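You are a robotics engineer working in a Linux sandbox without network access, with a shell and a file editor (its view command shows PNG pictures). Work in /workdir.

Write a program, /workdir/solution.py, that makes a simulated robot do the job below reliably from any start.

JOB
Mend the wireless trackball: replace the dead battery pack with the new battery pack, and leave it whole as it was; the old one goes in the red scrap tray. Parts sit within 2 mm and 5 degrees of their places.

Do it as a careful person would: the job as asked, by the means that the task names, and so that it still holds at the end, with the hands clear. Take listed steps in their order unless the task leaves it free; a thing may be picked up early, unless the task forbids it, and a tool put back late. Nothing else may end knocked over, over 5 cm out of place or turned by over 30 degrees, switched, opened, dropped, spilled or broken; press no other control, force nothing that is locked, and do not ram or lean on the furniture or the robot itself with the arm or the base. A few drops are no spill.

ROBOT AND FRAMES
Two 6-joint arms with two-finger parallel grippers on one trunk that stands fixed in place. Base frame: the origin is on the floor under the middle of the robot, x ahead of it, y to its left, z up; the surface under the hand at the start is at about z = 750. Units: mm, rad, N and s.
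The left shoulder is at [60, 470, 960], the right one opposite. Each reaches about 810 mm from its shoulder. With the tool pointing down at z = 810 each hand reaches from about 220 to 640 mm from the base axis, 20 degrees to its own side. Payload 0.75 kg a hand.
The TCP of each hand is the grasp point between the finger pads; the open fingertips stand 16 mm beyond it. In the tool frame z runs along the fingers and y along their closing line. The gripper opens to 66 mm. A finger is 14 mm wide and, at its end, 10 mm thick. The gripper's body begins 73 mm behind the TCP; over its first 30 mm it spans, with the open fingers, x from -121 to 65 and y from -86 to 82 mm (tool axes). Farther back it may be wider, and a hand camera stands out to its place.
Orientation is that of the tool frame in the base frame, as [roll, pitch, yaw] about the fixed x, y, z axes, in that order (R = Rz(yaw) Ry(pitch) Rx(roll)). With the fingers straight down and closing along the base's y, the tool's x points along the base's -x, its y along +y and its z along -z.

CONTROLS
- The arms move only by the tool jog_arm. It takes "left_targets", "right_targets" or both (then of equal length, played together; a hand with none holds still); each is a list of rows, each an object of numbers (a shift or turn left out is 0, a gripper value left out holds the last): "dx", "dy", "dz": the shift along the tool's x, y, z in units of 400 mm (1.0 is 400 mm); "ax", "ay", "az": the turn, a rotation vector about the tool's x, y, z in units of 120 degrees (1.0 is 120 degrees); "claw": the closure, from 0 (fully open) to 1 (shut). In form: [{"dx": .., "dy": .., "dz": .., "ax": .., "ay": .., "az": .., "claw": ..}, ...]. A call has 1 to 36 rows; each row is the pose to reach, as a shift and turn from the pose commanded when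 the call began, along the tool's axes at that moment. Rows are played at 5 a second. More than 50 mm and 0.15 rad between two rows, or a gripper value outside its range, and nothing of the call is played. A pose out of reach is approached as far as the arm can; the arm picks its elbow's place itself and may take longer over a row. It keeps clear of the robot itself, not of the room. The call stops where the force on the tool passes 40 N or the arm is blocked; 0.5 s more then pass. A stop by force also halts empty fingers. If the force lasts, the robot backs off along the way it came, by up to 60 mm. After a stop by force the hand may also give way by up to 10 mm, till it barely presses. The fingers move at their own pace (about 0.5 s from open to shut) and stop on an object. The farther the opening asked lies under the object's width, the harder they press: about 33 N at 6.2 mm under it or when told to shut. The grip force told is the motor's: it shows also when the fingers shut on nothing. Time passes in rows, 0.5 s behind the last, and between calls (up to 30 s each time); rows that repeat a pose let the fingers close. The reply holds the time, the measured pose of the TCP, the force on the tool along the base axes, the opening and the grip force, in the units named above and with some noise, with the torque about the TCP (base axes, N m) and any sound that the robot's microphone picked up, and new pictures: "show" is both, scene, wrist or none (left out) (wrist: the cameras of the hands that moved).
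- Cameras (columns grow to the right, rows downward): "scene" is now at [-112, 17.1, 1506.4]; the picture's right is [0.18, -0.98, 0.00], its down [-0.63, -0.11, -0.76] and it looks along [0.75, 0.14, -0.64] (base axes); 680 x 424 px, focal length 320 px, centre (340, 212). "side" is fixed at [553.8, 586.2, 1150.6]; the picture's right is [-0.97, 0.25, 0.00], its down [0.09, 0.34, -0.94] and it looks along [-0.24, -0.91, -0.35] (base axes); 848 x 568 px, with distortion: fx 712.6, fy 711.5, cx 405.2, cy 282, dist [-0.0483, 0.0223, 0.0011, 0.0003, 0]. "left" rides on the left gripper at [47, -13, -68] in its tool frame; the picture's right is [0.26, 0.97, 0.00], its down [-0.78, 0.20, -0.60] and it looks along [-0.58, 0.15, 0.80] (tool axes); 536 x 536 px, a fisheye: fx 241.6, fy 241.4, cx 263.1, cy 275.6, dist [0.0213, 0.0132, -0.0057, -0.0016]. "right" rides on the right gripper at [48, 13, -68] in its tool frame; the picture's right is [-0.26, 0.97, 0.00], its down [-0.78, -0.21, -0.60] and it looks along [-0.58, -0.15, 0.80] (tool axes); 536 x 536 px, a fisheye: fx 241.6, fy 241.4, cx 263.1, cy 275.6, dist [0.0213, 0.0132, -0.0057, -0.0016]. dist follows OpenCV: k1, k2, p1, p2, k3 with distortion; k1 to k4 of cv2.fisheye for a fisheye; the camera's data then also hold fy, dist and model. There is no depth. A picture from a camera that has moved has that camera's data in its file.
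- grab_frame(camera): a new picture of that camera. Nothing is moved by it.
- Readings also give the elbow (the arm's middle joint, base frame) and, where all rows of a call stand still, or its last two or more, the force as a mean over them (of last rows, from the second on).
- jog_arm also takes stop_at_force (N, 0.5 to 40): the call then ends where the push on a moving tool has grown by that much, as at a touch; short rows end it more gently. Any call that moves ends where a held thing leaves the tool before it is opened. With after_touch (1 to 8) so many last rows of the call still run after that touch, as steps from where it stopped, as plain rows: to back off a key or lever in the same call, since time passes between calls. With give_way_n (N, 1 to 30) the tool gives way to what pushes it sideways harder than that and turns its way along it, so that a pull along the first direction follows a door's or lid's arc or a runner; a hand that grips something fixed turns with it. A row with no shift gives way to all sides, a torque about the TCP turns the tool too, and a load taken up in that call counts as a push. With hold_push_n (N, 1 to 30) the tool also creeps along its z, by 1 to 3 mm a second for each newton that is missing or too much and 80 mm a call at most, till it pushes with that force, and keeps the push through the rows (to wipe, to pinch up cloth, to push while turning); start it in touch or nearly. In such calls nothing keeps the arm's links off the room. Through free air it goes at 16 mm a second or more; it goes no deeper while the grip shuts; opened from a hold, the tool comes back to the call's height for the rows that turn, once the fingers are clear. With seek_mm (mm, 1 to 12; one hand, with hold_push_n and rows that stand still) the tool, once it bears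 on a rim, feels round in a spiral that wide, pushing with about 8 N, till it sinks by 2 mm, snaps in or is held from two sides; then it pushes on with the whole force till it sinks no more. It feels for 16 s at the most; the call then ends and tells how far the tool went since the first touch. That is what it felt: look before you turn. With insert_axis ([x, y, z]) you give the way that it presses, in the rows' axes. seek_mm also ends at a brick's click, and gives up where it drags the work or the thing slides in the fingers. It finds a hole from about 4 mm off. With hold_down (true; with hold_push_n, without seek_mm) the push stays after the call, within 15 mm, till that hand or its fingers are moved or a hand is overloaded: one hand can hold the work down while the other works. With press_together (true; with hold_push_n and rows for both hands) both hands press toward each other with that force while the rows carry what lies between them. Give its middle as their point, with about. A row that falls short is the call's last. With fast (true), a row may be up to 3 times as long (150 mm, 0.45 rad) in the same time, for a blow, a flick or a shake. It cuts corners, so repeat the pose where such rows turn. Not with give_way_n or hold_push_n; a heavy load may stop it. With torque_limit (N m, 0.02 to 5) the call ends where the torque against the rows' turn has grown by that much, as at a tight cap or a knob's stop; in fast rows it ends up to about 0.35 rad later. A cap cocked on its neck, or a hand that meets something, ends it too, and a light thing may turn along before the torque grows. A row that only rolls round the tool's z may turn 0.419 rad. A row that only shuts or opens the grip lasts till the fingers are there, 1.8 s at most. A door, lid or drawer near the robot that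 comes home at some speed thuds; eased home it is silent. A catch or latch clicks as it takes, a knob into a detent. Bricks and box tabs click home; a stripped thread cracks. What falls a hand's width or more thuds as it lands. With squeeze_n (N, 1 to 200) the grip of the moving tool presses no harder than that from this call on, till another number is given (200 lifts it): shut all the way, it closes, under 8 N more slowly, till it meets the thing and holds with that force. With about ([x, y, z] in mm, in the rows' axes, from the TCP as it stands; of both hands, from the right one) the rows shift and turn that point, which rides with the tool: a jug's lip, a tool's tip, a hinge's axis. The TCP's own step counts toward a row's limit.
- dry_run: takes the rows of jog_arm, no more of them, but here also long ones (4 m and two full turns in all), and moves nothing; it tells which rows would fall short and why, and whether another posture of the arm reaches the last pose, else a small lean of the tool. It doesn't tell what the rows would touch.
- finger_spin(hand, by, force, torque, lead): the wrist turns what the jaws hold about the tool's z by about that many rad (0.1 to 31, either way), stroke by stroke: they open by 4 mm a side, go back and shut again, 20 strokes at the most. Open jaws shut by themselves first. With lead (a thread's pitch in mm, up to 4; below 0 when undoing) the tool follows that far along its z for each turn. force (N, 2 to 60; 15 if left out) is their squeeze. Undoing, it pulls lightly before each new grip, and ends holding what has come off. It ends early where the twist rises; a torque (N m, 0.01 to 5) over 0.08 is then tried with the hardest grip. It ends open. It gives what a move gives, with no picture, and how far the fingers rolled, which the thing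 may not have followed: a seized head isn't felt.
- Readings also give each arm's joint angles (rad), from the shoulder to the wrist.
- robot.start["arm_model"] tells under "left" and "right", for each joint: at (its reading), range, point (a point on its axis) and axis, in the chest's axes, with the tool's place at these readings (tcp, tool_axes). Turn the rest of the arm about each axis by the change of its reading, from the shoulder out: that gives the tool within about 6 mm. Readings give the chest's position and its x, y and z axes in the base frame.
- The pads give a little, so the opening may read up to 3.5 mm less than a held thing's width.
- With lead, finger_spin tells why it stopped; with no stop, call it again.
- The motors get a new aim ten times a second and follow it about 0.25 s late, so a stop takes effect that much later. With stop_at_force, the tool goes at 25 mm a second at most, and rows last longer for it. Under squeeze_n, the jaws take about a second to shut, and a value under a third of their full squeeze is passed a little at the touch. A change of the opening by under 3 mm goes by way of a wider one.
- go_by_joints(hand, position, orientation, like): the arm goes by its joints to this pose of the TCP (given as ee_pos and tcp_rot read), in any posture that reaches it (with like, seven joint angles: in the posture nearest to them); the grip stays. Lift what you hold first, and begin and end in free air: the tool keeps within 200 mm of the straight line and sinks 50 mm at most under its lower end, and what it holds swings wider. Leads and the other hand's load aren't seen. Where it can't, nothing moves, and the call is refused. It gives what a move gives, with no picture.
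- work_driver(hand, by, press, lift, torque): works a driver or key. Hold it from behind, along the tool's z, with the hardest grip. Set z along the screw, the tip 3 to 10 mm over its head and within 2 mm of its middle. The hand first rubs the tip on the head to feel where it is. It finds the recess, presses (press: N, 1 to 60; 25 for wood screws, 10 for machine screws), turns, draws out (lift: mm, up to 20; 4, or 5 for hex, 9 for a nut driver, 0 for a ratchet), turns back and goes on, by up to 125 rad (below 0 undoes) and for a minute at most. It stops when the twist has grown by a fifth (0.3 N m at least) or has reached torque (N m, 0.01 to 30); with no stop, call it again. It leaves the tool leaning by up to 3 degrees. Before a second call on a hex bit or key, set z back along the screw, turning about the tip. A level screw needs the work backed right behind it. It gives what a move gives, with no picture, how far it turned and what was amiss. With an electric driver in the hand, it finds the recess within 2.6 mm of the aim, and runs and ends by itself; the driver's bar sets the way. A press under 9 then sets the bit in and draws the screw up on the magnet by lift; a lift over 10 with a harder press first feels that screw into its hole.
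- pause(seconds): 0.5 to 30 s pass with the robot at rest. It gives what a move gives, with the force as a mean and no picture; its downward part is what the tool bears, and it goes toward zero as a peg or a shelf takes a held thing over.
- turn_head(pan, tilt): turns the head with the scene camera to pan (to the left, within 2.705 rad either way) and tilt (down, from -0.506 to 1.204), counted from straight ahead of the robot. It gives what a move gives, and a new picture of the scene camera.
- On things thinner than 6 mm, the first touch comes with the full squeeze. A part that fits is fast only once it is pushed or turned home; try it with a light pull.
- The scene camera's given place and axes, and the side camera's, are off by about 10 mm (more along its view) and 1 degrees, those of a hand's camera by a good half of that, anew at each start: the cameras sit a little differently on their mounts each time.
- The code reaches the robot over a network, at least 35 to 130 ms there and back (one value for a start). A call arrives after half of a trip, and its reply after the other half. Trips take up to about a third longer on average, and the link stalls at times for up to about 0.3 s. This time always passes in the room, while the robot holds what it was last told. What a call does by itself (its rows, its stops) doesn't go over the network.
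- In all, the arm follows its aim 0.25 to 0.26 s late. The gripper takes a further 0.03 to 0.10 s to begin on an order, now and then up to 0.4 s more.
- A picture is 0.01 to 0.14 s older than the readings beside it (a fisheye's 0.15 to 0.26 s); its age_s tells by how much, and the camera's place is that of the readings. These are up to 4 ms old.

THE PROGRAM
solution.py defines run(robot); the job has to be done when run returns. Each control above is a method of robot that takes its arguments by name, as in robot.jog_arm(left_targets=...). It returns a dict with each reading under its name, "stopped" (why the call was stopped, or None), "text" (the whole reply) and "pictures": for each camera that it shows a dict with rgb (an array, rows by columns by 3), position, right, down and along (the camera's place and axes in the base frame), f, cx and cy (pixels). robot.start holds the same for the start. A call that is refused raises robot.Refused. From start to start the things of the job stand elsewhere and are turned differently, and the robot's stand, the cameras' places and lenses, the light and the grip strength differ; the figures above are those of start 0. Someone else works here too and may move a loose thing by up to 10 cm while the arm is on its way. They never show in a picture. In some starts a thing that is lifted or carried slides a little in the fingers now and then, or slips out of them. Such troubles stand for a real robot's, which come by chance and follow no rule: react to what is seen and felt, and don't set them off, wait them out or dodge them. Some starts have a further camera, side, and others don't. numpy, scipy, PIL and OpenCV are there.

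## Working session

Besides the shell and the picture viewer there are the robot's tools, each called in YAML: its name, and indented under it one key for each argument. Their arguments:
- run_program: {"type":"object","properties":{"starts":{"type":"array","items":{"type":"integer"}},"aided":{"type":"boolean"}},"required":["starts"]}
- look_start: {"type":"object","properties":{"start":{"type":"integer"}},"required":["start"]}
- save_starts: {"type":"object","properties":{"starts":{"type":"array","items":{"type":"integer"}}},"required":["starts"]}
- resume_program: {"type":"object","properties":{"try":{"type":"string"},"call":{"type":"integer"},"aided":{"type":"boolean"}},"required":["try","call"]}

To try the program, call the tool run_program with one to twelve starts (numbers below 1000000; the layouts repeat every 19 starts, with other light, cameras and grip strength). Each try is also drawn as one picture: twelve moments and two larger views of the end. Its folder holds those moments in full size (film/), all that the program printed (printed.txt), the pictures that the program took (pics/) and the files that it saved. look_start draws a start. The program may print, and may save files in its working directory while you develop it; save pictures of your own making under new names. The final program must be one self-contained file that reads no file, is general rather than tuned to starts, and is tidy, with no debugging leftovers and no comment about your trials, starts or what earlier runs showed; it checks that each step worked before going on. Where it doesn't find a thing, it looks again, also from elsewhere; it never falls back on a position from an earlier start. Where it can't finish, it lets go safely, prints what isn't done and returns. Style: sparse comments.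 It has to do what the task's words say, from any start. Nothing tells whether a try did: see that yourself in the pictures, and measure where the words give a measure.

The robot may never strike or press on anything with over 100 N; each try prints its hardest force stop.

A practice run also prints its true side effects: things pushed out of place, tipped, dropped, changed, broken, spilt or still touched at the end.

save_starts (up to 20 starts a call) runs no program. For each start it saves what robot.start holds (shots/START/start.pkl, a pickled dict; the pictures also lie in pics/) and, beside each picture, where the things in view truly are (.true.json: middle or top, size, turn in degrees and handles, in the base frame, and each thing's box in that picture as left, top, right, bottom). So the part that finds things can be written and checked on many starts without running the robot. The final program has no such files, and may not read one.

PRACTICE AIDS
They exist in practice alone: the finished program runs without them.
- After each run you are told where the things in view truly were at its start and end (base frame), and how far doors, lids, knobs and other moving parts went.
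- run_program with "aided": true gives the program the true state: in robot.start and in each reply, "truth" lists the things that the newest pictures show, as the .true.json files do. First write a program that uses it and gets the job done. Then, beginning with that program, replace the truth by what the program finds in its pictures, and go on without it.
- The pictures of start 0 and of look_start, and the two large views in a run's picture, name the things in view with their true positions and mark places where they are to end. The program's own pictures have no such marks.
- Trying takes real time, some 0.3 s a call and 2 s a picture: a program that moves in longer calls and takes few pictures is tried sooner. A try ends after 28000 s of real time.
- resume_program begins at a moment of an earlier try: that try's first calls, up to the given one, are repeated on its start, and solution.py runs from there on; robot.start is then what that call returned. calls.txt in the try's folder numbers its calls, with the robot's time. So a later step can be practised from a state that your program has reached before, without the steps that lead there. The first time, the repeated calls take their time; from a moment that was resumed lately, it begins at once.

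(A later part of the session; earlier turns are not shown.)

```bash
cd /workdir && cat build.sh ev.sh lg.sh && cat src/a_base.py
```

```text
#!/bin/sh
# build.sh x.py : parts + debug + experiment ; build.sh : parts + debug ; build.sh final : parts only
cd /workdir
if [ "$1" = final ]; then cat src/[a-y]_*.py > solution.py; else cat src/[a-z]_*.py $1 > solution.py; fi
python3 -m py_compile solution.py
#!/bin/bash
# events of all starts of a run
for d in /workdir/runs/$1*; do echo "--- $(basename $d) t=$(tail -1 $d/log.txt | awk '{print $1}'): $(grep '\*\*\|!!\|press_home\|set_aside\|== slide\|pick_up' $d/log.txt | sed "s/  */ /g; s/\[ /[/g; s/!! //; s/== //; s/\.[0-9] / /; s/; the commanded pose is now the measured one//" | cut -c1-${W:-100} | tr '\n' ';')"; done
#!/bin/bash
# lg.sh run [from] [to] : log between times
awk -v a=${2:-0} -v b=${3:-99999} '$1>=a && $1<=b' /workdir/runs/$1/log.txt | sed 's/  */ /g; s/\[ /[/g' | cut -c1-${W:-130}
"""Replace the trackball's battery pack: one hand works, the other holds the body down."""
from collections import namedtuple

import cv2
import numpy as np
from numpy.linalg import inv, norm
from scipy import ndimage
from scipy.interpolate import CubicSpline, LinearNDInterpolator
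from scipy.spatial.transform import Rotation
from scipy.stats import siegelslopes

DESK_Z = 750.0
UP = np.array([0.0, 0.0, 1.0])


class Trouble(Exception):
    """A step did not work out."""


# ---------------------------------------------------------------- frames

def rot(w):
    return cv2.Rodrigues(np.array(w, float))[0]


def rotvec(T):
    return Rotation.from_matrix(T[:3, :3]).as_rotvec()


def frame(p=(0, 0, 0), R=np.eye(3)):
    T = np.eye(4)
    T[:3, :3], T[:3, 3] = R, p
    return T


def twist(x):
    return frame(x[:3], rot(x[3:]))


def untwist(T):
    return np.r_[T[:3, 3], rotvec(T)]


def apply(T, points):
    return np.asarray(points, float) @ T[:3, :3].T + T[:3, 3]


def unit(v):
    return v / np.maximum(norm(v, axis=-1, keepdims=True), 1e-12)


def between(a, b):
    """The shortest turn that takes direction a to direction b."""
    return rot(unit(np.cross(a, b)) * np.arctan2(norm(np.cross(a, b)), a @ b))


def planar(x, y, yaw, z=DESK_Z):
    return frame((x, y, z), rot(UP * yaw))


def heading(T):
    return np.arctan2(T[1, 0] - T[0, 1], T[0, 0] + T[1, 1])


def is_near(A, B, distance, angle):
    return norm((A - B)[:3, 3]) < distance and norm(rotvec(A @ inv(B))) < angle


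def raised(T, dz):
    return frame(UP * dz) @ T


def wrap(angle):
    return (angle + np.pi) % (2 * np.pi) - np.pi


def hand_pose(p, azimuth, lean=0):
    """Fingers down, the camera side toward the azimuth and the wrist leaning that way (degrees)."""
    R = rot(UP * np.radians(azimuth)) @ np.diag([1.0, -1, -1]) @ rot((0, -np.radians(lean), 0))
    return frame(p, R)
```

```bash
cd /workdir && cat src/b_vision.py src/c_shapes.py
```

```text
# ---------------------------------------------------------------- pictures

DESK, ORANGE, GREY, BLACK, BLUE, GREEN, MINT, SLATE, IVORY, RED, HIDDEN = range(11)
# Lightness, red over blue, and greenness as log ratios to the desk, and their spreads.
TINT = np.array([[0, 0, 0], [-.35, .9, .02], [.2, -.1, .01], [-.95, -.1, -.01], [-.7, -.82, -.155],
                 [-.75, -.1, .42], [0, -.145, .105], [-.45, -.05, 0], [.12, -.07, .03], [-.75, .85, -.39], [0, 0, 0]])
SPREAD = np.array([[.3, .06, .015], [.22, .16, .035], [.25, .06, .015], [.25, .1, .02], [.25, .2, .035],
                   [.3, .07, .1], [.2, .06, .025], [.35, .08, .02], [.25, .06, .025], [.3, .2, .08], [1, 1, 1]])
TO_TINT = np.array([[1 / 3, 1, -.5], [1 / 3, 0, 1], [1 / 3, -1, -.5]], np.float32)


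def tint(rgb):
    return np.log(rgb + 6) @ TO_TINT


class Picture:
    def __init__(self, data):
        self.rgb = data["rgb"].astype(np.float32)
        self.f = np.array([data["f"], data.get("fy", data["f"])])
        self.centre = np.array([data["cx"], data["cy"]]) - .5
        self.fisheye = data["dist"] if data.get("model") == "fisheye" else None
        axes = np.array([data["right"], data["down"], data["along"]]).T
        self.place = frame(data["position"], Rotation.from_matrix(axes).as_matrix())
        self.scene = []

    def bend(self, angle):
        return angle * np.polyval([*self.fisheye[::-1], 1], angle ** 2)

    def project(self, points):
        side, depth = points[..., :2], points[..., 2:]
        if self.fisheye is None:
            return side / np.maximum(depth, 1e-3) * self.f + self.centre
        return unit(side) * self.bend(np.arctan2(norm(side, axis=-1, keepdims=True), depth)) * self.f + self.centre

    def rays(self, pixels):
        side = (pixels - self.centre) / self.f
        radius = norm(side, axis=-1, keepdims=True)
        angle = np.arctan(radius)
        if self.fisheye is not None:
            for _ in range(6):
                angle = np.minimum(angle + radius - self.bend(angle), 1.4)
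        return np.concatenate([unit(side) * np.sin(angle), np.cos(angle)], -1)

    def on_level(self, pixels, z):
        rays = self.rays(pixels) @ self.place[:3, :3].T
        return self.place[:3, 3] + rays * (z - self.place[2, 3]) / np.minimum(rays[..., 2:], -1e-3)

    def pixels(self, points):
        return self.project(apply(inv(self.place), points))

    def sample(self, pixels, image=None):
        image = self.rgb if image is None else image
        grid = pixels.astype(np.float32).reshape(len(pixels), -1, 2)
        parts = [cv2.remap(image, part, None, cv2.INTER_LINEAR) for part in np.array_split(grid, len(grid) // 30000 + 1)]
        return np.concatenate(parts).reshape(*pixels.shape[:-1], -1)

    def inside(self, pixels):
        size = np.array(self.rgb.shape[1::-1])
        ok = ((pixels > 2) & (pixels < size - 3)).all(-1)
        return ok if self.fisheye is None else ok & (norm(pixels - self.centre, axis=-1) < .49 * size[0])


class Mesh:
    """A coloured surface, made from grids of points."""

    def __init__(self, *grids):
        points, faces, colours, count = [], [], [], 0
        for grid, colour in grids:
            index = count + np.arange(grid.size // 3).reshape(grid.shape[:2])
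            count += index.size
            a, b, c, d = index[:-1, :-1], index[:-1, 1:], index[1:, 1:], index[1:, :-1]
            points.append(grid.reshape(-1, 3))
            faces += [np.stack(corners, -1).reshape(-1, 3) for corners in ((a, b, c), (a, c, d))]
            colours += [np.broadcast_to(colour, a.shape).ravel()] * 2
        self.points = np.vstack(points)
        _, first, same = np.unique(self.points.round(3) + 0.0, axis=0, return_index=True, return_inverse=True)
        faces = first[same.ravel()][np.vstack(faces)]
        proper = (faces != np.roll(faces, 1, 1)).all(1)
        self.faces, self.colours = faces[proper], np.concatenate(colours)[proper]
        edges = np.sort(np.stack([self.faces, np.roll(self.faces, -1, 1)], -1).reshape(-1, 2), 1)
        self.edges, one, which = np.unique(edges, axis=0, return_index=True, return_inverse=True)
        other = one.copy()
        other[which.ravel()] = np.arange(len(edges))
        self.sides = np.stack([one, other], 1) // 3


def cast(scene, rays):
    """Colour and distance of what each ray meets first; scene holds (mesh, pose in the camera's frame)."""
    distance, colour = np.full(len(rays), 1e4), np.full(len(rays), DESK)
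    for mesh, T in scene:
        a, b, c = apply(T, mesh.points)[mesh.faces].transpose(1, 0, 2)
        normal = np.cross(b - a, c - a)
        offset = (normal * a).sum(1)
        front = np.flatnonzero(offset < 0)
        hit = np.ones((len(rays), len(front)), bool)
        for p, q in ((a, b), (b, c), (c, a)):
            hit &= rays.astype(np.float32) @ unit(np.cross(p[front], q[front])).T.astype(np.float32) <= 1e-7
        ray, face = np.nonzero(hit)
        face = front[face]
        far = offset[face] / np.minimum((rays[ray] * normal[face]).sum(1), -1e-9)
        np.minimum.at(distance, ray, far)
        first = far <= distance[ray]
        colour[ray[first]] = mesh.colours[face[first]]
    return colour, distance


def outline(pic, mesh, T, others=(), gap=2.5):
    """The mesh's visible colour borders: model points, normals in the picture, the colours on both sides."""
    points = apply(T, mesh.points)
    a, b, c = points[mesh.faces].transpose(1, 0, 2)
    front = ((np.cross(b - a, c - a) * a).sum(1) < 0)[mesh.sides]
    colours = mesh.colours[mesh.sides]
    border = (front[:, 0] != front[:, 1]) | (colours[:, 0] != colours[:, 1]) | (mesh.sides[:, 0] == mesh.sides[:, 1])
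    a, b = points[mesh.edges[front.any(1) & border].T]
    run = np.r_[0, np.cumsum(np.minimum(norm(pic.project(b) - pic.project(a), axis=1), 150) + 1e-6)]
    at = np.interp(np.arange(0, run[-1], gap), run, np.arange(len(run)))
    a, b = a[at.astype(int)], b[at.astype(int)]
    points = a + (b - a) * (at % 1)[:, None]
    pixels = pic.project(points)
    normals = unit(pic.project(points + 1e-3 * (b - a)) - pixels)[:, ::-1] * [1, -1]
    probes = np.vstack([pixels + k * normals for k in (-2, -.15, .15, 2)])
    colour, distance = (v.reshape(4, -1) for v in cast([(mesh, T), *others], pic.rays(probes)))
    ok = (colour[1] != colour[2]) & (colour[0] == colour[1]) & (colour[2] == colour[3]) & (colour != HIDDEN).all(0)
    ok &= (distance[1:3].min(0) > norm(points, axis=1) - 5) & pic.inside(pixels)
    return apply(inv(T), points[ok]), normals[ok], colour[1:3, ok]


def match(pic, pixels, normals, colours, reach):
    """How far along each normal the expected colour step lies, and how well it shows."""
    along = np.arange(-reach - 3, reach + 3.1, .5)
    line = pixels[:, None] + along[:, None] * normals[:, None]
    aside = normals[:, None, ::-1] * [.8, -.8]
    rgb = (pic.sample(line) + pic.sample(line + aside) + pic.sample(line - aside)) / 3
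    tints = ndimage.uniform_filter1d(tint(rgb), 3, 1)
    step, sharp = tints[:, 10:-2] - tints[:, 2:-10], tints[:, 8:-4] - tints[:, 4:-8]
    want, spread = (TINT[colours[1]] - TINT[colours[0]])[:, None], np.hypot(*SPREAD[colours])[:, None]
    like = np.exp(-(((step - want) / spread) ** 2).sum(2) / 12)
    share = (step * want / spread ** 2).sum(2) / ((want / spread) ** 2).sum(2)
    size = norm(sharp / [.4, .3, .12], axis=2)
    score = like * np.clip(2 * share, 0, 1) * size / (size + .5) * pic.inside(line[:, :-12]) * pic.inside(line[:, 12:])
    best = (score * (1 - .3 * abs(along[6:-6]) / reach)).argmax(1)
    rows = np.arange(len(pixels))
    window = rgb[rows[:, None], best[:, None] + np.arange(13)]
    low = window[:, :3].mean(1, keepdims=True)
    rise = window[:, -3:].mean(1, keepdims=True) - low
    mix = ((window - low) * rise).sum(2) / ((rise ** 2).sum(2) + 1)
    fine = (.5 - np.clip(mix[:, 2:-2], 0, 1)).sum(1) / 2
    return along[6:-6][best] + fine, np.clip((score[rows, best] - .1) / .5, 0, 1)


def fit(pic, mesh, prior, spread, others=(), reaches=(10, 6, 4, 3, 3), start=None):
    """The mesh's pose in the camera's frame, its covariance, and the share of the outline that was found."""
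    T, stiff = prior if start is None else start, inv(spread)
    for reach in reaches:
        points, normals, colours = outline(pic, mesh, T, others)
        if len(points) < 12:
            return T, spread, 0.0
        pixels = pic.project(apply(T, points))
        shift, trust = match(pic, pixels, normals, colours, reach)
        goal = (pixels * normals).sum(1) + shift
        for scale in reach * np.array([.5, .35, .25, .2]):
            seen = apply(T, points)
            now = (pic.project(seen) * normals).sum(1)
            slope = np.stack([(pic.project(seen + .01 * axis) * normals).sum(1) - now for axis in T[:3, :3].T], 1) * 100
            slope = np.hstack([slope, np.cross(points, slope)])
            weight = trust / (1 + ((goal - now) / scale) ** 2) ** 2 / (1 + scale ** 2)
            posterior = inv(slope.T @ (slope * weight[:, None]) + stiff)
            T = T @ twist(posterior @ (slope.T @ (weight * (goal - now)) - stiff @ untwist(inv(prior) @ T)))
    clear = np.minimum(norm((TINT[colours[1]] - TINT[colours[0]]) / np.hypot(*SPREAD[colours]), axis=1) / 2, 1)
    found = (abs(goal - now) < .9 + 100 / norm(seen, axis=1)) & (trust > .15)
    return T, posterior, clear[found].sum() / (clear.sum() + 5)


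def disc(radius, step):
    grid = np.mgrid[-(radius // step):radius // step + 1, -(radius // step):radius // step + 1, :1].reshape(3, -1).T
    return grid[norm(grid, axis=1) * step <= radius] * step


def against_desk(pic, centre):
    """The picture's tints relative to the desk's, known things painted out; a fourth layer tells where they count."""
    tints = tint(cv2.GaussianBlur(pic.rgb, (0, 0), .7))
    coarse = np.mgrid[2:tints.shape[0]:4, 2:tints.shape[1]:4][::-1].transpose(1, 2, 0).astype(float)
    known = cast(pic.scene, pic.rays(coarse.reshape(-1, 2)))[0].reshape(coarse.shape[:2])
    clear = (known != HIDDEN) & pic.inside(coarse)
    off = norm(pic.on_level(coarse, DESK_Z)[..., :2] - centre[:2], axis=2)[clear]
    near = tints[2::4, 2::4][clear][off < max(200, np.percentile(off, 3))]
    tints -= np.median(near[near[:, 0] >= np.percentile(near[:, 0], 35)], 0)
    for colour in set(known.ravel()) - {DESK, HIDDEN}:
        miss = np.clip(tints - TINT[colour], [-.3, -9, -9], 9) / SPREAD[colour]
        tints[ndimage.binary_dilation(known == colour).repeat(4, 0).repeat(4, 1) & (norm(miss, axis=2) < 3)] = 0
    return np.dstack([tints, ndimage.binary_erosion(clear).repeat(4, 0).repeat(4, 1)]).astype(np.float32)


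def search(pic, mesh, rest, centre, radius, count=3):
    """The places on the desk near the centre that look most like the thing lying as in rest: (score, pose)."""
    weights = np.array([1 / .7, 1 / .3, 1 / .12, 1], np.float32)
    tints = against_desk(pic, centre) * weights
    view, size = inv(pic.place), np.ptp(apply(rest, mesh.points), axis=0)

    def scores(pose, shifts):
        T = view @ pose
        hull = cv2.convexHull(pic.project(apply(T, mesh.points)).astype(np.float32))[:, 0]
        hull = hull.mean(0) + (hull - hull.mean(0)) * 1.35
        pixels = hull.min(0) + np.ptp(hull, axis=0) * (np.arange(220)[:, None] * [.7548777, .5698403] % 1)
        pixels = pixels[[cv2.pointPolygonTest(hull, tuple(p), False) > 0 for p in pixels]]
        rays = pic.rays(pixels)
        colours, far = cast([(mesh, T)], rays)
        points = np.where(colours[:, None] == DESK, apply(view, pic.on_level(pixels, DESK_Z)), rays * far[:, None])
        pixels = pic.project(points.astype(np.float32) + (shifts @ view[:3, :3].T).astype(np.float32)[:, None])
        seen = pic.sample(pixels, tints)
        want = (TINT[colours] * weights[:3]).astype(np.float32)
        valid, miss = seen[..., 3], seen[..., :3] - want
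        miss[..., 0] -= .8 * ((miss[..., 0] * valid).sum(1) / (valid.sum(1) + 1))[:, None]
        plain = ((want - [.8 * want[:, 0].mean(), 0, 0]) ** 2).sum(1)
        return (valid * np.maximum(plain - (miss ** 2).sum(2), -5)).sum(1) / plain.sum()

    step, found = size[:2].min() / 5, []
    shifts, turns = disc(radius, step), np.arange(20) * np.pi / 10
    tinted = cv2.dilate(norm(tints[..., :3] * [.3, 1, 1], axis=2) * tints[..., 3], np.ones((5, 5)))
    spots = pic.pixels(np.r_[centre[:2], DESK_Z + size[2] / 2] + shifts)
    shifts = np.vstack([shifts[pic.sample(spots, tinted)[:, 0] > (.2 if SLATE in mesh.colours else .4)], [0, 0, 0]])
    table = np.array([scores(planar(*centre[:2], turn) @ rest, shifts) for turn in turns])
    for _ in range(count):
        i, j = np.unravel_index(table.argmax(), table.shape)
        table[:, norm(shifts - shifts[j], axis=1) < 4 * step] = -np.inf
        place, fine = centre[:2] + shifts[j, :2], disc(1.5 * step, step / 3)
        tries = turns[i] + np.add.outer(np.arange(4) * np.pi / 2, np.arange(-2, 3) * .11).ravel()
        close = np.array([scores(planar(*place, turn) @ rest, fine) for turn in tries])
        i, j = np.unravel_index(close.argmax(), close.shape)
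        found.append((close[i, j], planar(*place + fine[j, :2], tries[i]) @ rest))
    return sorted(found, key=lambda entry: -entry[0])


def doubt(*sigmas):
    return np.diag(np.array(sigmas, float) ** 2)


# ---------------------------------------------------------------- shapes (mm; y points toward the ball)

DECK = 10.2


def footprint(angle, share=1.0):
    c, s = np.cos(angle), np.sin(angle)
    power = np.where(s > 0, 4.15, 3.016)
    k = share / (abs(c) ** power + abs(s) ** power) ** (1 / power)
    return k * c * 27.82 * np.polyval([-.062, .136, .134, -.111, 1], k * s), k * s * 61


def dome(first, last):
    angle, rise = np.linspace(first, last, 25)[None], np.linspace(0, np.pi / 2, 10)[:, None]
    s = np.sin(angle)
    p, q = 3.33 - np.where(s > 0, .382, .635) * s * s, 3.469 + np.where(s > 0, .193, .446) * s * s
    k = 1.0
    for _ in range(12):
        k = k / ((k * abs(np.cos(rise))) ** p + (k * np.sin(rise)) ** q) ** (2 / (p + q))
    x, y = footprint(angle, k * np.cos(rise))
    height = CubicSpline(np.linspace(-61, 61, 7), [11.8, 24.94, 28.45, 29.23, 24.42, 17.25, 11.7])(y)
    grid = np.stack([x, y, DECK + .01 + height * k * np.sin(rise)], -1)
    return grid, np.vstack([grid[:, 0], grid[-2::-1, -1]])


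def oblong(a, b, z, radius=0.0):
    angle = np.radians(np.repeat([0, 90, 180, 270], 3) + np.tile([0, 45, 90], 4))
    corner = np.repeat([[1, 1], [-1, 1], [-1, -1], [1, -1]], 3, 0) * [a - radius, b - radius]
    ring = np.c_[corner + radius * np.c_[np.cos(angle), np.sin(angle)], np.full(12, z)]
    return np.vstack([ring, ring[:1]])


def middle(ring):
    return ring * 0 + ring[:-1].mean(0)


def body_grids():
    x, y = footprint(np.linspace(0, 2 * np.pi, 49))
    out = unit(np.c_[np.gradient(y), -np.gradient(x)])
    out[[0, -1]] = 1, 0
    slab = [np.c_[np.c_[x, y] + out * grow, 0 * x + z] for grow, z in ((-.5, 0), (.1, 1.4), (.1, 9.15), (-.4, DECK))]
    shell, wall = (part + [0, .5, 0] * (1 - part[..., 1:2] / 61) for part in dome(0, np.pi))
    top = LinearNDInterpolator(shell[..., :2].reshape(-1, 2), shell[..., 2].ravel())
    around = np.linspace(0, 2 * np.pi, 29)

    def ball(e):
        return [0, 27.44, 26.75] + 17.21 * np.stack([np.cos(e) * np.cos(around), np.cos(e) * np.sin(around), np.sin(e)], -1)

    low = 0 * around + .4
    for _ in range(8):
        low = (low + np.arcsin((top(ball(low)[:, :2]) - 26.6) / 17.21)) / 2
    bay = np.array([oblong(16.5, 21.5, 10, 2), oblong(16.5, 21.5, 13, 2), oblong(12.3, 17.3, 10.3, 1)]) - [0, 24, 0]
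    return [(np.array([*slab, middle(slab[-1])]), BLACK), (bay, BLACK), (shell, GREY),
            (np.array([wall, wall * [0, 1, 0] + UP * DECK]), GREY),
            (ball(low + (np.pi / 2 - low) * np.linspace(0, 1, 8)[:, None]), BLUE)]


def cover_grids():
    shell, wall = dome(np.pi, 2 * np.pi)
    notch, mouth = (np.clip(part, [-19, -48, 0], [19, 0, 23]) for part in (wall, shell[0]))
    back = notch - [0, 48, 0]
    grids = shell, np.array([wall, notch, back, back * [0, 1, 0] + UP * DECK]), np.array([mouth, shell[0]])
    return [(grid - COVER_SEAT[:3, 3], ORANGE) for grid in grids]


def pack_grids(colour, paper):
    rings = [oblong(12 - inset, 17 - inset, z, 1.6 - inset)
             for inset, z in ((1.58, -7), (.47, -6.53), (0, -5.42), (0, 5.42), (.47, 6.53), (1.58, 7))]
    label = oblong(10.7, 15.35, 7.05)
    arrow = np.array([[6.1, 5.8, 7.1], [0, 13.7, 7.1], [-6.1, 5.8, 7.1], [6.1, 5.8, 7.1]])
    return [(np.array([middle(rings[0]), *rings, middle(rings[-1])]), colour),
            (np.array([label, middle(label)]), paper), (np.array([arrow, middle(arrow)]), BLACK)]


def tray_grids():
    rings = [oblong(42.5, 50, 0, 8), oblong(42.5, 50, 19, 8), oblong(39.5, 47, 19, 5), oblong(39.5, 47, 4, 5)]
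    return [(np.array([*rings, middle(rings[-1])]), RED)]


def finger_mesh(opening, colour):
    def ring(z, front, back, inner, outer):
        corners = np.array([[front, inner], [front - .04 * (outer - inner), outer], [back, outer], [back, inner]])
        return np.c_[corners + [0, opening / 2], np.full(4, z)][[0, 1, 2, 3, 0]]

    rings = [ring(-95, 27, -27, 8, 42), ring(-44, 25, -25, 6, 36), ring(-25, 16.7, -16.9, 3.9, 19.2),
             ring(16, 7.56, -2.38, 0, 2.07)]
    grid = np.array([*rings, middle(rings[-1])])
    colours = np.array([[HIDDEN], [HIDDEN], [colour], [colour]])
    return Mesh(*[((grid * [1, s, 1])[:, ::s], colours) for s in (1, -1)])


def placed(grids, T):
    return [(apply(T, grid), colour) for grid, colour in grids]


COVER_SEAT = frame((0, -28, DECK + 12))
PACK_SEAT = frame((0, -24, 15.5))
```

```bash
cd /workdir && cat src/d_arm.py src/e_things.py
```

```text
# ---------------------------------------------------------------- arms

JOINTS = [0, 1, 3, 4, 5, 6]
SHOULDER = np.array([0, 1, 0, 0, 0, 0])
WIDEST = 66.0
TIP = frame((2.6, 0, 16))
LEVEL = [2, 3, 4]
Sighting = namedtuple("Sighting", "share pose perched bias unsure")


class Arm:
    """One arm with its camera. Poses are the joint readings plus offsets learnt from things standing on the desk."""

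    def __init__(self, robot, side):
        self.robot, self.side, self.other = robot, side, None
        start, model = robot.start, robot.start["arm_model"][side]
        chest = frame(start["chest position"], np.array(start["chest axes"]).T)
        self.zero, self.limits = np.array(model["at"])[JOINTS], np.array(model["range"])[JOINTS]
        self.pivots = apply(chest, model["point"])[JOINTS]
        self.axes = unit(np.array(model["axis"])[JOINTS] @ chest[:3, :3].T)
        self.tool = chest @ frame(model["tcp"], Rotation.from_matrix(np.array(model["tool_axes"]).T).as_matrix())
        self.wrist = apply(inv(self.tool), self.pivots[4]) * UP
        self.outward = np.sign(self.pivots[0, 1])
        self.home = hand_pose((260, 400 * self.outward, 1000), 180)
        self.bias, self.unsure = np.zeros(6), doubt(.01, .015, .02, .05, .05, .03)
        self.lag = np.array([[-1.7, -46, -12, -1.3, -4.5, -2], [1.7, -6, 2, 1.3, 2.5, 2]]) / 1000
        self.q = np.array(start[side + "_joint angles"])[JOINTS]
        self.read(start)
        self.aim, self.clicks = self.q.copy(), 0
        self.held = self.in_hand = None
        self.mount = self.find_mount(Picture(start["pictures"][side]))

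    def find_mount(self, pic):
        """The tool's pose in the camera's frame, from where the fingers show."""
        nominal, mesh = inv(pic.place) @ self.forward(self.q)[0], finger_mesh(WIDEST, BLACK)
        points, normals, colours = outline(pic, mesh, nominal, gap=5)
        outward = 4 * normals * np.where(colours[0] == BLACK, 1, -1)[:, None]
        shifts = np.mgrid[-18:19:2, -18:19:2, -18:19:2].reshape(3, -1).T
        pixels = pic.project(apply(nominal, points + shifts[:, None]))
        outside, inside = (np.log(pic.sample(pixels + s * outward).max(-1) + 10) for s in (1, -1))
        score = np.clip(outside - inside, -.7, .7).mean(1) - 2e-4 * (shifts ** 2).sum(1)
        start = nominal @ frame(shifts[score.argmax()])
        return fit(pic, mesh, nominal, doubt(8, 8, 8, .006, .006, .006), start=start)[0]

    def forward(self, q):
        """The tool's pose and Jacobian."""
        R, shift, axes, pivots = np.eye(3), np.zeros(3), [], []
        for axis, pivot, angle in zip(self.axes, self.pivots, q - self.zero):
            axes.append(R @ axis)
            pivots.append(R @ pivot + shift)
            R = R @ rot(axis * angle)
            shift = pivots[-1] - R @ pivot
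        T = frame(shift, R) @ self.tool
        return T, np.vstack([np.cross(axes, T[:3, 3] - pivots).T, np.transpose(axes)])

    def solve(self, goal, q):
        """The joint readings near q that put the tool at the goal, or None."""
        q = q.copy()
        for _ in range(25):
            T, jacobian = self.forward(q + self.bias)
            step = np.linalg.solve(jacobian, np.r_[goal[:3, 3] - T[:3, 3], rotvec(goal @ inv(T))])
            q += step * min(1, .3 / max(abs(step).max(), 1e-9))
            if abs(step).max() < 1e-4:
                free = (q > self.limits[:, 0] + .06).all() and (q < self.limits[:, 1] - .06).all()
                return q if free and q[2] > .25 and q[4] > .2 else None
        return None

    def posture(self, T):
        """Roughly, for a pose: the wrist's distance from the shoulder, the forearm's roll, the wrist's bend and roll."""
        out, y, z = apply(T, self.wrist) - self.pivots[1], T[:3, 1], T[:3, 2]
        side = unit(np.array([-out[1], out[0], 0]))
        pitch = rot(side * np.arccos(min(norm(out) / 606, 1)))
        forearm, under = pitch @ unit(out), pitch @ rot(side * np.pi / 2) @ unit(out)
        bend = np.arccos(forearm @ z)
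        hinge = side * (under @ z) - under * (side @ z)
        return norm(out), np.arctan2(side @ z, under @ z), bend, -np.arctan2(hinge @ T[:3, 0], hinge @ y)

    def strain(self, T):
        """0 for an easy pose, over 1 for one that is too far out or too near to a joint's limit."""
        far, twisted, bend, roll = self.posture(T)
        return max((far - 480) / 105, (abs(twisted) - 1.7) / .5, (.65 - bend) / .3, (bend - 1.85) / .2,
                   (abs(roll) - 2.3) / .5, 0)

    def lookout(self, spot, height):
        """A pose within reach from which the camera sees the spot past the fingers and what they hold."""
        out = spot[:2] - self.pivots[1, :2]
        best = norm(out) + height * (.15 if self.held else -.25)
        far = np.clip(best, 300, np.sqrt(560 ** 2 - (DESK_Z + height - self.wrist[2] - self.pivots[1, 2]) ** 2))
        lean = np.clip(np.degrees(np.arctan2(best - far, height)), 0, 35 if self.held else 0)
        place = self.pivots[1, :2] + unit(out) * far
        return hand_pose((*place, DESK_Z + height), np.degrees(np.arctan2(-out[1], -out[0])), lean)

    def eased(self, T):
        """The pose, leaning toward the shoulder as far as the reach calls for."""
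        for _ in range(20):
            out = apply(T, self.wrist) - self.pivots[1]
            if norm(out) > 570:
                T = frame(T[:3, 3], rot(unit(np.cross(out, UP)) * .03) @ T[:3, :3])
        return T

    @property
    def pose(self):
        return self.forward(self.q + self.bias)[0]

    @property
    def grasp(self):
        return inv(self.in_hand)

    def read(self, reply):
        """Takes in the readings; the joint angles are refined by the finer position reading."""
        q = np.array(reply[self.side + "_joint angles"])[JOINTS]
        T, jacobian = self.forward(q)
        turned = Rotation.from_euler("xyz", reply[self.side + "_tcp_rot"]).as_matrix() @ T[:3, :3].T
        error = np.r_[reply[self.side + "_ee_pos"] - T[:3, 3], rotvec(turned)]
        weighted = jacobian.T * np.repeat([6e-5, 1], 3)
        q += np.linalg.solve(weighted @ jacobian + np.eye(6), weighted @ error)
        self.unsure = self.unsure + doubt(1, 1, 1, 2, 2, 2) * (4e-5 * min(norm(q - self.q), 1) + 2e-7)
        self.q, self.opening = q, reply[self.side + "_opening"]

    def listen(self, reply):
        heard = str(reply.get("heard"))
        self.clicks += heard.count("snap") - heard.count("pop")

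    def take(self, reply):
        self.listen(reply)
        self.read(reply)
        self.other.read(reply)

    def lags(self, q):
        """How far each joint's aim is from its reading, going down and going up; the shoulder's grows with its load."""
        return self.lag - np.outer([7.5e-5, 3.5e-5], SHOULDER) * (abs(self.forward(q)[1][2, 1]) - 500)

    def sync(self):
        """Makes the commanded pose known, by naming it outright."""
        self.aim = self.q + self.lags(self.q).mean(0)
        T = self.forward(self.aim)[0]
        self.take(self.robot.go_by_joints(
            hand=self.side, position=T[:3, 3].tolist(), like=np.insert(self.aim, 2, 0).tolist(),
            orientation=Rotation.from_matrix(T[:3, :3]).as_euler("xyz").tolist()))

    def play(self, aims, opening=None, **options):
        """Sends joint aims as rows, with more rows between them where a step would be too long."""
        steps = [self.aim]
        for aim in aims:
            last = steps[-1]
            change = untwist(inv(self.forward(last)[0]) @ self.forward(aim)[0])
            count = int(max(norm(change[:3]) / 42, norm(change[3:]) / .135)) + 1
            steps += [last + (aim - last) * (i + 1) / count for i in range(count)]
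        for first in range(1, len(steps), 36):
            back, rows = inv(self.forward(self.aim)[0]), []
            for aim in steps[first:first + 36]:
                change = untwist(back @ self.forward(aim)[0]) / np.repeat([400, np.radians(120)], 3)
                rows.append(dict(zip(("dx", "dy", "dz", "ax", "ay", "az"), change.tolist())))
                if opening is not None:
                    rows[-1]["claw"] = float(1 - min(opening / WIDEST, 1))
            reply = self.robot.jog_arm(**{self.side + "_targets": rows}, **options)
            self.aim = aim
            self.take(reply)
            if reply["stopped"]:
                self.sync()
                self.other.sync()
                raise Trouble(f"the {self.side} arm was stopped: {reply['stopped']}")

    def route(self, goal, step=25):
        """Joint readings along a straight line to the goal, rolling whichever way the wrist allows, or None."""
        ends = self.pose, goal
        leans = [rotvec(between(-UP, T[:3, 2])) for T in ends]
        yaws = [np.arctan2(*(rot(-lean) @ T[:3, 0])[1::-1]) for lean, T in zip(leans, ends)]
        short = wrap(yaws[1] - yaws[0])
        for turn in (short, short - np.copysign(2 * np.pi, short)):
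            shift, tip = goal[:3, 3] - ends[0][:3, 3], leans[1] - leans[0]
            count = int(max(norm(shift) / step, np.hypot(turn, norm(tip)) / .125)) + 1
            path = [self.q]
            for share in np.arange(1, count + 1) / count:
                R = rot(leans[0] + share * tip) @ hand_pose(0, np.degrees(yaws[0] + share * turn))[:3, :3]
                q = self.solve(frame(ends[0][:3, 3] + share * shift, R), path[-1])
                if q is None or abs(q - path[-1]).max() > .45:
                    break
                path.append(q)
            else:
                return path
        return None

    def move(self, goal, step=25, push=None, opening=None):
        """Goes straight to the goal, aiming ahead of each joint by its friction, which free moves measure anew.

        With push (N) the move is one in touch, and the shoulder adds that much downward force at its end.
        """
        path = self.route(goal, step)
        if path is None:
            raise Trouble(f"the {self.side} hand cannot reach {goal[:3, 3].round()}")
        aims, run = [], np.zeros(6)
        trail = np.clip(self.aim - self.q, *self.lags(self.q))
        for before, after in zip(path, path[1:]):
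            change, lags = after - before, self.lags(after)
            run = np.where(change * run > 0, run + change, change)
            trail = np.where(abs(run) > 6e-4, np.where(run > 0, lags[1], lags[0]), trail)
            aims.append(after + trail)
        if push:
            extra = push * abs(self.forward(after)[1][2, 1]) / 2.8e5 + lags[1, 1] - trail[1]
            aims += [aims[-1] + SHOULDER * extra * share for share in (.25, .5, .75, 1)]
        self.play(aims + aims[-1:] * 2, opening)
        if push is None:
            for way, moved in enumerate((run < -.006, run > .006)):
                self.lag[way] += .7 * moved * np.clip(self.aim - self.q - lags[way], -.008, .008)

    def relax(self, rows=2, opening=None, **options):
        """Puts the joints' aims where the arm neither presses nor creeps."""
        self.play([self.q + self.lags(self.q).mean(0)] * rows, opening, **options)

    def grip(self, opening, squeeze=25):
        self.relax(5, opening, squeeze_n=squeeze)

    def look(self):
        reply = self.robot.grab_frame(camera=self.side)
        self.listen(reply)
        pic = Picture(reply["pictures"][self.side])
        pic.place = self.pose @ inv(self.mount)
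        pic.scene = [(finger_mesh(self.opening, HIDDEN), self.mount)]
        if self.held:
            pic.scene.append((self.held.blank, self.mount @ self.in_hand))
        return pic

    def gauge(self, pic, mesh, pose, slack, perched=False):
        """Fits a thing near the pose. If it rests on the desk, its height and level tell of the joint offsets."""
        T, jacobian = self.forward(self.q + self.bias)
        lever = np.cross(jacobian[3:].T, pose[:3, 3] - T[:3, 3]).T
        effect = -np.vstack([jacobian[:3] + lever, jacobian[3:]])[LEVEL]
        spread = doubt(slack, slack, *((slack, slack / 30, slack / 30) if perched else (.3, .008, .008)), slack / 40)
        spread[2:5, 2:5] += effect @ self.unsure @ effect.T
        axes = np.kron(np.eye(2), pose[:3, :3])
        prior = inv(pic.place) @ pose
        seen, posterior, share = fit(pic, mesh, prior, axes.T @ spread @ axes, pic.scene)
        gain = self.unsure @ effect.T @ inv(spread[2:5, 2:5]) * (not perched)
        bias = self.bias + gain @ (axes @ untwist(inv(prior) @ seen))[LEVEL]
        unsure = self.unsure - gain @ (spread - axes @ posterior @ axes.T)[2:5, 2:5] @ gain.T
        found = self.forward(self.q + bias)[0] @ inv(self.mount) @ seen
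        if not perched:
            found = frame((*found[:2, 3], pose[2, 3]), rot(UP * heading(found @ inv(pose))) @ pose[:3, :3])
        return Sighting(share, found, perched, bias, unsure)


# ---------------------------------------------------------------- things and free room

CELLS = np.moveaxis(np.mgrid[120:800:5, -500:500:5, DESK_Z:DESK_Z + 1][..., 0], 0, -1)
GRIPPER = np.array([(x, y, -90) for x in (-20, 20) for y in (-80, -40, 40, 80)]
                   + [(60, 0, -88), (-90, 0, -125), (-125, 0, -125), (0, 0, -170), (0, 0, -210)])
LEANS = -30, 50


class Thing:
    """widths: the grip's reading across x and y; tip: where the fingertips go; tumbles: other ways to lie (degrees)."""

    def __init__(self, name, grids, widths=(), tip=(0, 0, 0), seat=None, tumbles=()):
        self.name, self.grids, self.widths, self.tip, self.seat = name, grids, widths, np.array(tip), seat
        self.mesh, self.blank = Mesh(*grids), Mesh(*[(grid, HIDDEN) for grid, _ in grids])
        turns = [frame(R=rot(np.radians(turn))) for turn in [(0, 0, 0), *tumbles]]
        self.rests = [raised(T, -self.lowest(T) - DESK_Z) for T in turns]
        self.pose, self.fallen, self.perched = None, False, False

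    def lowest(self, pose):
        return apply(pose, self.mesh.points)[:, 2].min() - DESK_Z

    def width(self, grasp):
        return self.widths[abs(grasp[:len(self.widths), 1]).argmax()]

    def grasp(self, azimuth, lean):
        """The hand's pose in the upright thing's frame, closing across its width."""
        return hand_pose(self.tip + UP * 3 * abs(np.sin(np.radians(lean))), azimuth, lean) @ inv(TIP)

    def grasps(self, forward=30, azimuths=(90, 270)):
        return [self.grasp(azimuth, lean if azimuth == 90 else -lean)
                for azimuth in azimuths for lean in range(-30, forward + 1, 5)]

    def grasps_as_it_lies(self, pose):
        """Grasps across every pair of sides that stands near upright."""
        tip = apply(pose, self.tip) if len(self.widths) == 1 else pose[:3, 3] - UP * 1.5
        lines = [sign * line for line in pose[:3, :len(self.widths)].T for sign in (1, -1) if abs(line[2]) < .72]
        hands = [(line, hand_pose(0, np.degrees(np.arctan2(line[0], -line[1])), lean))
                 for line in lines for lean in range(-30, 31, 15)]
        return [inv(pose) @ frame(tip, between(hand[:3, 1], line) @ hand[:3, :3]) @ inv(TIP) for line, hand in hands]

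    def landing(self, grasp):
        """The most upright rest that a hand with this grasp can set the thing down in, and the pose to let go at."""
        options = []
        for rest in self.rests:
            up = rest[2, :3] @ grasp[:3, :3]
            lean = np.degrees(np.arctan2(-up[0], -up[2]))
            short = lean - np.clip(lean, *LEANS)
            if abs(up[1]) < .5:
                release = frame(rest[:3, 3], (rest @ grasp)[:3, :3] @ rot((0, np.radians(short), 0)) @ grasp[:3, :3].T)
                options.append((rest[2, 2] - (abs(short) > 18) * abs(short) / 5, rest, release))
        return max(options, key=lambda option: option[0])[1:]


def is_red(tints):
    return (tints[..., 1] > .4) & (tints[..., 2] < -.17)


def arrow_is_ahead(pic, pose):
    """Whether a pack's arrow lies where the pose has it, and not at the other end."""
    patch = disc(2, 1) + [0, 8.4, 7]
    ahead, behind = (np.median(pic.sample(pic.pixels(apply(pose, patch * [1, s, 1])))) for s in (1, -1))
    return ahead < behind


def is_desk(tints):
    """Shade makes the desk darker and warmer; the floor is colder."""
    light, warmth, green = np.moveaxis(tints[..., :3], -1, 0)
    shade, warmth = np.maximum(-light, 0), warmth + .13 * light
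    return (abs(light + .15) < .6) & (warmth > -.05) & (warmth < .1 + .25 * shade) & (abs(green) < .04 + .05 * shade)


class Chart:
    """Where the desk is bare, and where something tall may stand."""

    def __init__(self, pictures, body):
        votes = views = low = 0
        for pic in pictures:
            tints = pic.sample(pic.pixels(CELLS), against_desk(pic, body[:3, 3]))
            seen = (tints[..., 3] > .5) & (norm(CELLS - pic.place[:3, 3], axis=2) < 560)
            seen = ndimage.binary_opening(seen, np.ones((3, 3)))
            patches = ndimage.label(ndimage.binary_opening(is_desk(tints) & seen, np.ones((3, 3))))[0]
            votes = votes + ((patches > 0) & (np.bincount(patches.ravel())[patches] > 400))
            views, low = views + seen, low + (seen & (tints[..., 1] > .4))
        beside = self.beside(body)
        bare = (votes > views * np.where(beside < 50, 0, .4)) | (beside < np.where(views == 0, 40, 8))
        bare = ~ndimage.binary_opening(~bare, np.ones((2, 2)))
        patches = ndimage.label(ndimage.binary_opening(bare, np.ones((4, 4))))[0]
        bare = patches == patches.flat[beside.argmin()]
        tall = ndimage.binary_opening(np.maximum.accumulate(bare) & ~bare & (low == 0), np.ones((9, 9)))
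        bare &= self.behind_edge(bare, views) | (beside < 25)
        self.to_things, self.to_tall = (5 * ndimage.distance_transform_edt(free) for free in (bare, ~tall))

    @staticmethod
    def behind_edge(bare, views):
        """The cells well behind the desk's straight front edge."""
        rows, columns = np.indices(bare.shape)
        first = bare.argmax(0)
        known = (first > 1) & (views[first - 2, columns[0]] > 0)
        if known.sum() < 20:
            return bare
        slope, offset = siegelslopes(first[known], columns[0, known])
        return rows > offset + slope * columns + 2

    @staticmethod
    def beside(body):
        """Each cell's distance from the trackball."""
        local = abs(apply(inv(body), CELLS))
        return np.hypot(np.maximum(local[..., 0] - 10, 0), np.maximum(local[..., 1] - 42, 0)) - 19

    @staticmethod
    def at(grid, points):
        return ndimage.map_coordinates(grid, ((points - CELLS[0, 0])[:, :2] / 5).T, order=1)

    def room(self, thing, pose, body=None):
        """The least gap round the thing and the fingers beside it."""
        fingers = thing.tip + np.outer([-1, 1], [thing.widths[0] / 2 + 10, 0, 0])
        points = apply(pose, np.vstack([thing.mesh.points[::7], fingers]))
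        gap = self.at(self.to_things, points).min()
        return gap if body is None else min(gap, self.at(body, points).min())

    def tracks(self, thing, goal):
        """Ways to slide the thing to the goal, the freest first: the least gap and the corner poses of each."""
        here, ways = thing.pose, []
        shift, turn = goal[:2, 3] - here[:2, 3], heading(goal @ inv(here))

        def stage(shifted, turned):
            return planar(*here[:2, 3] + shifted * shift, heading(here) + turned * turn)

        for corner in np.array([(.5, .5), (1, 0), (0, 1), (.6, .1), (.4, .9)]):
            shares = np.vstack([np.linspace(0, corner, 8)[1:], np.linspace(corner, 1, 8)])
            ways.append((min(self.room(thing, stage(*share)) for share in shares), [stage(*corner), goal]))
        return sorted(ways, key=lambda way: -min(way[0], 25))

    def crowding(self, hand):
        points = apply(hand, GRIPPER)
        return np.clip(1 - self.at(self.to_tall, points[points[:, 2] < DESK_Z + 250]) / 50, 0, 1).sum() / 2
```

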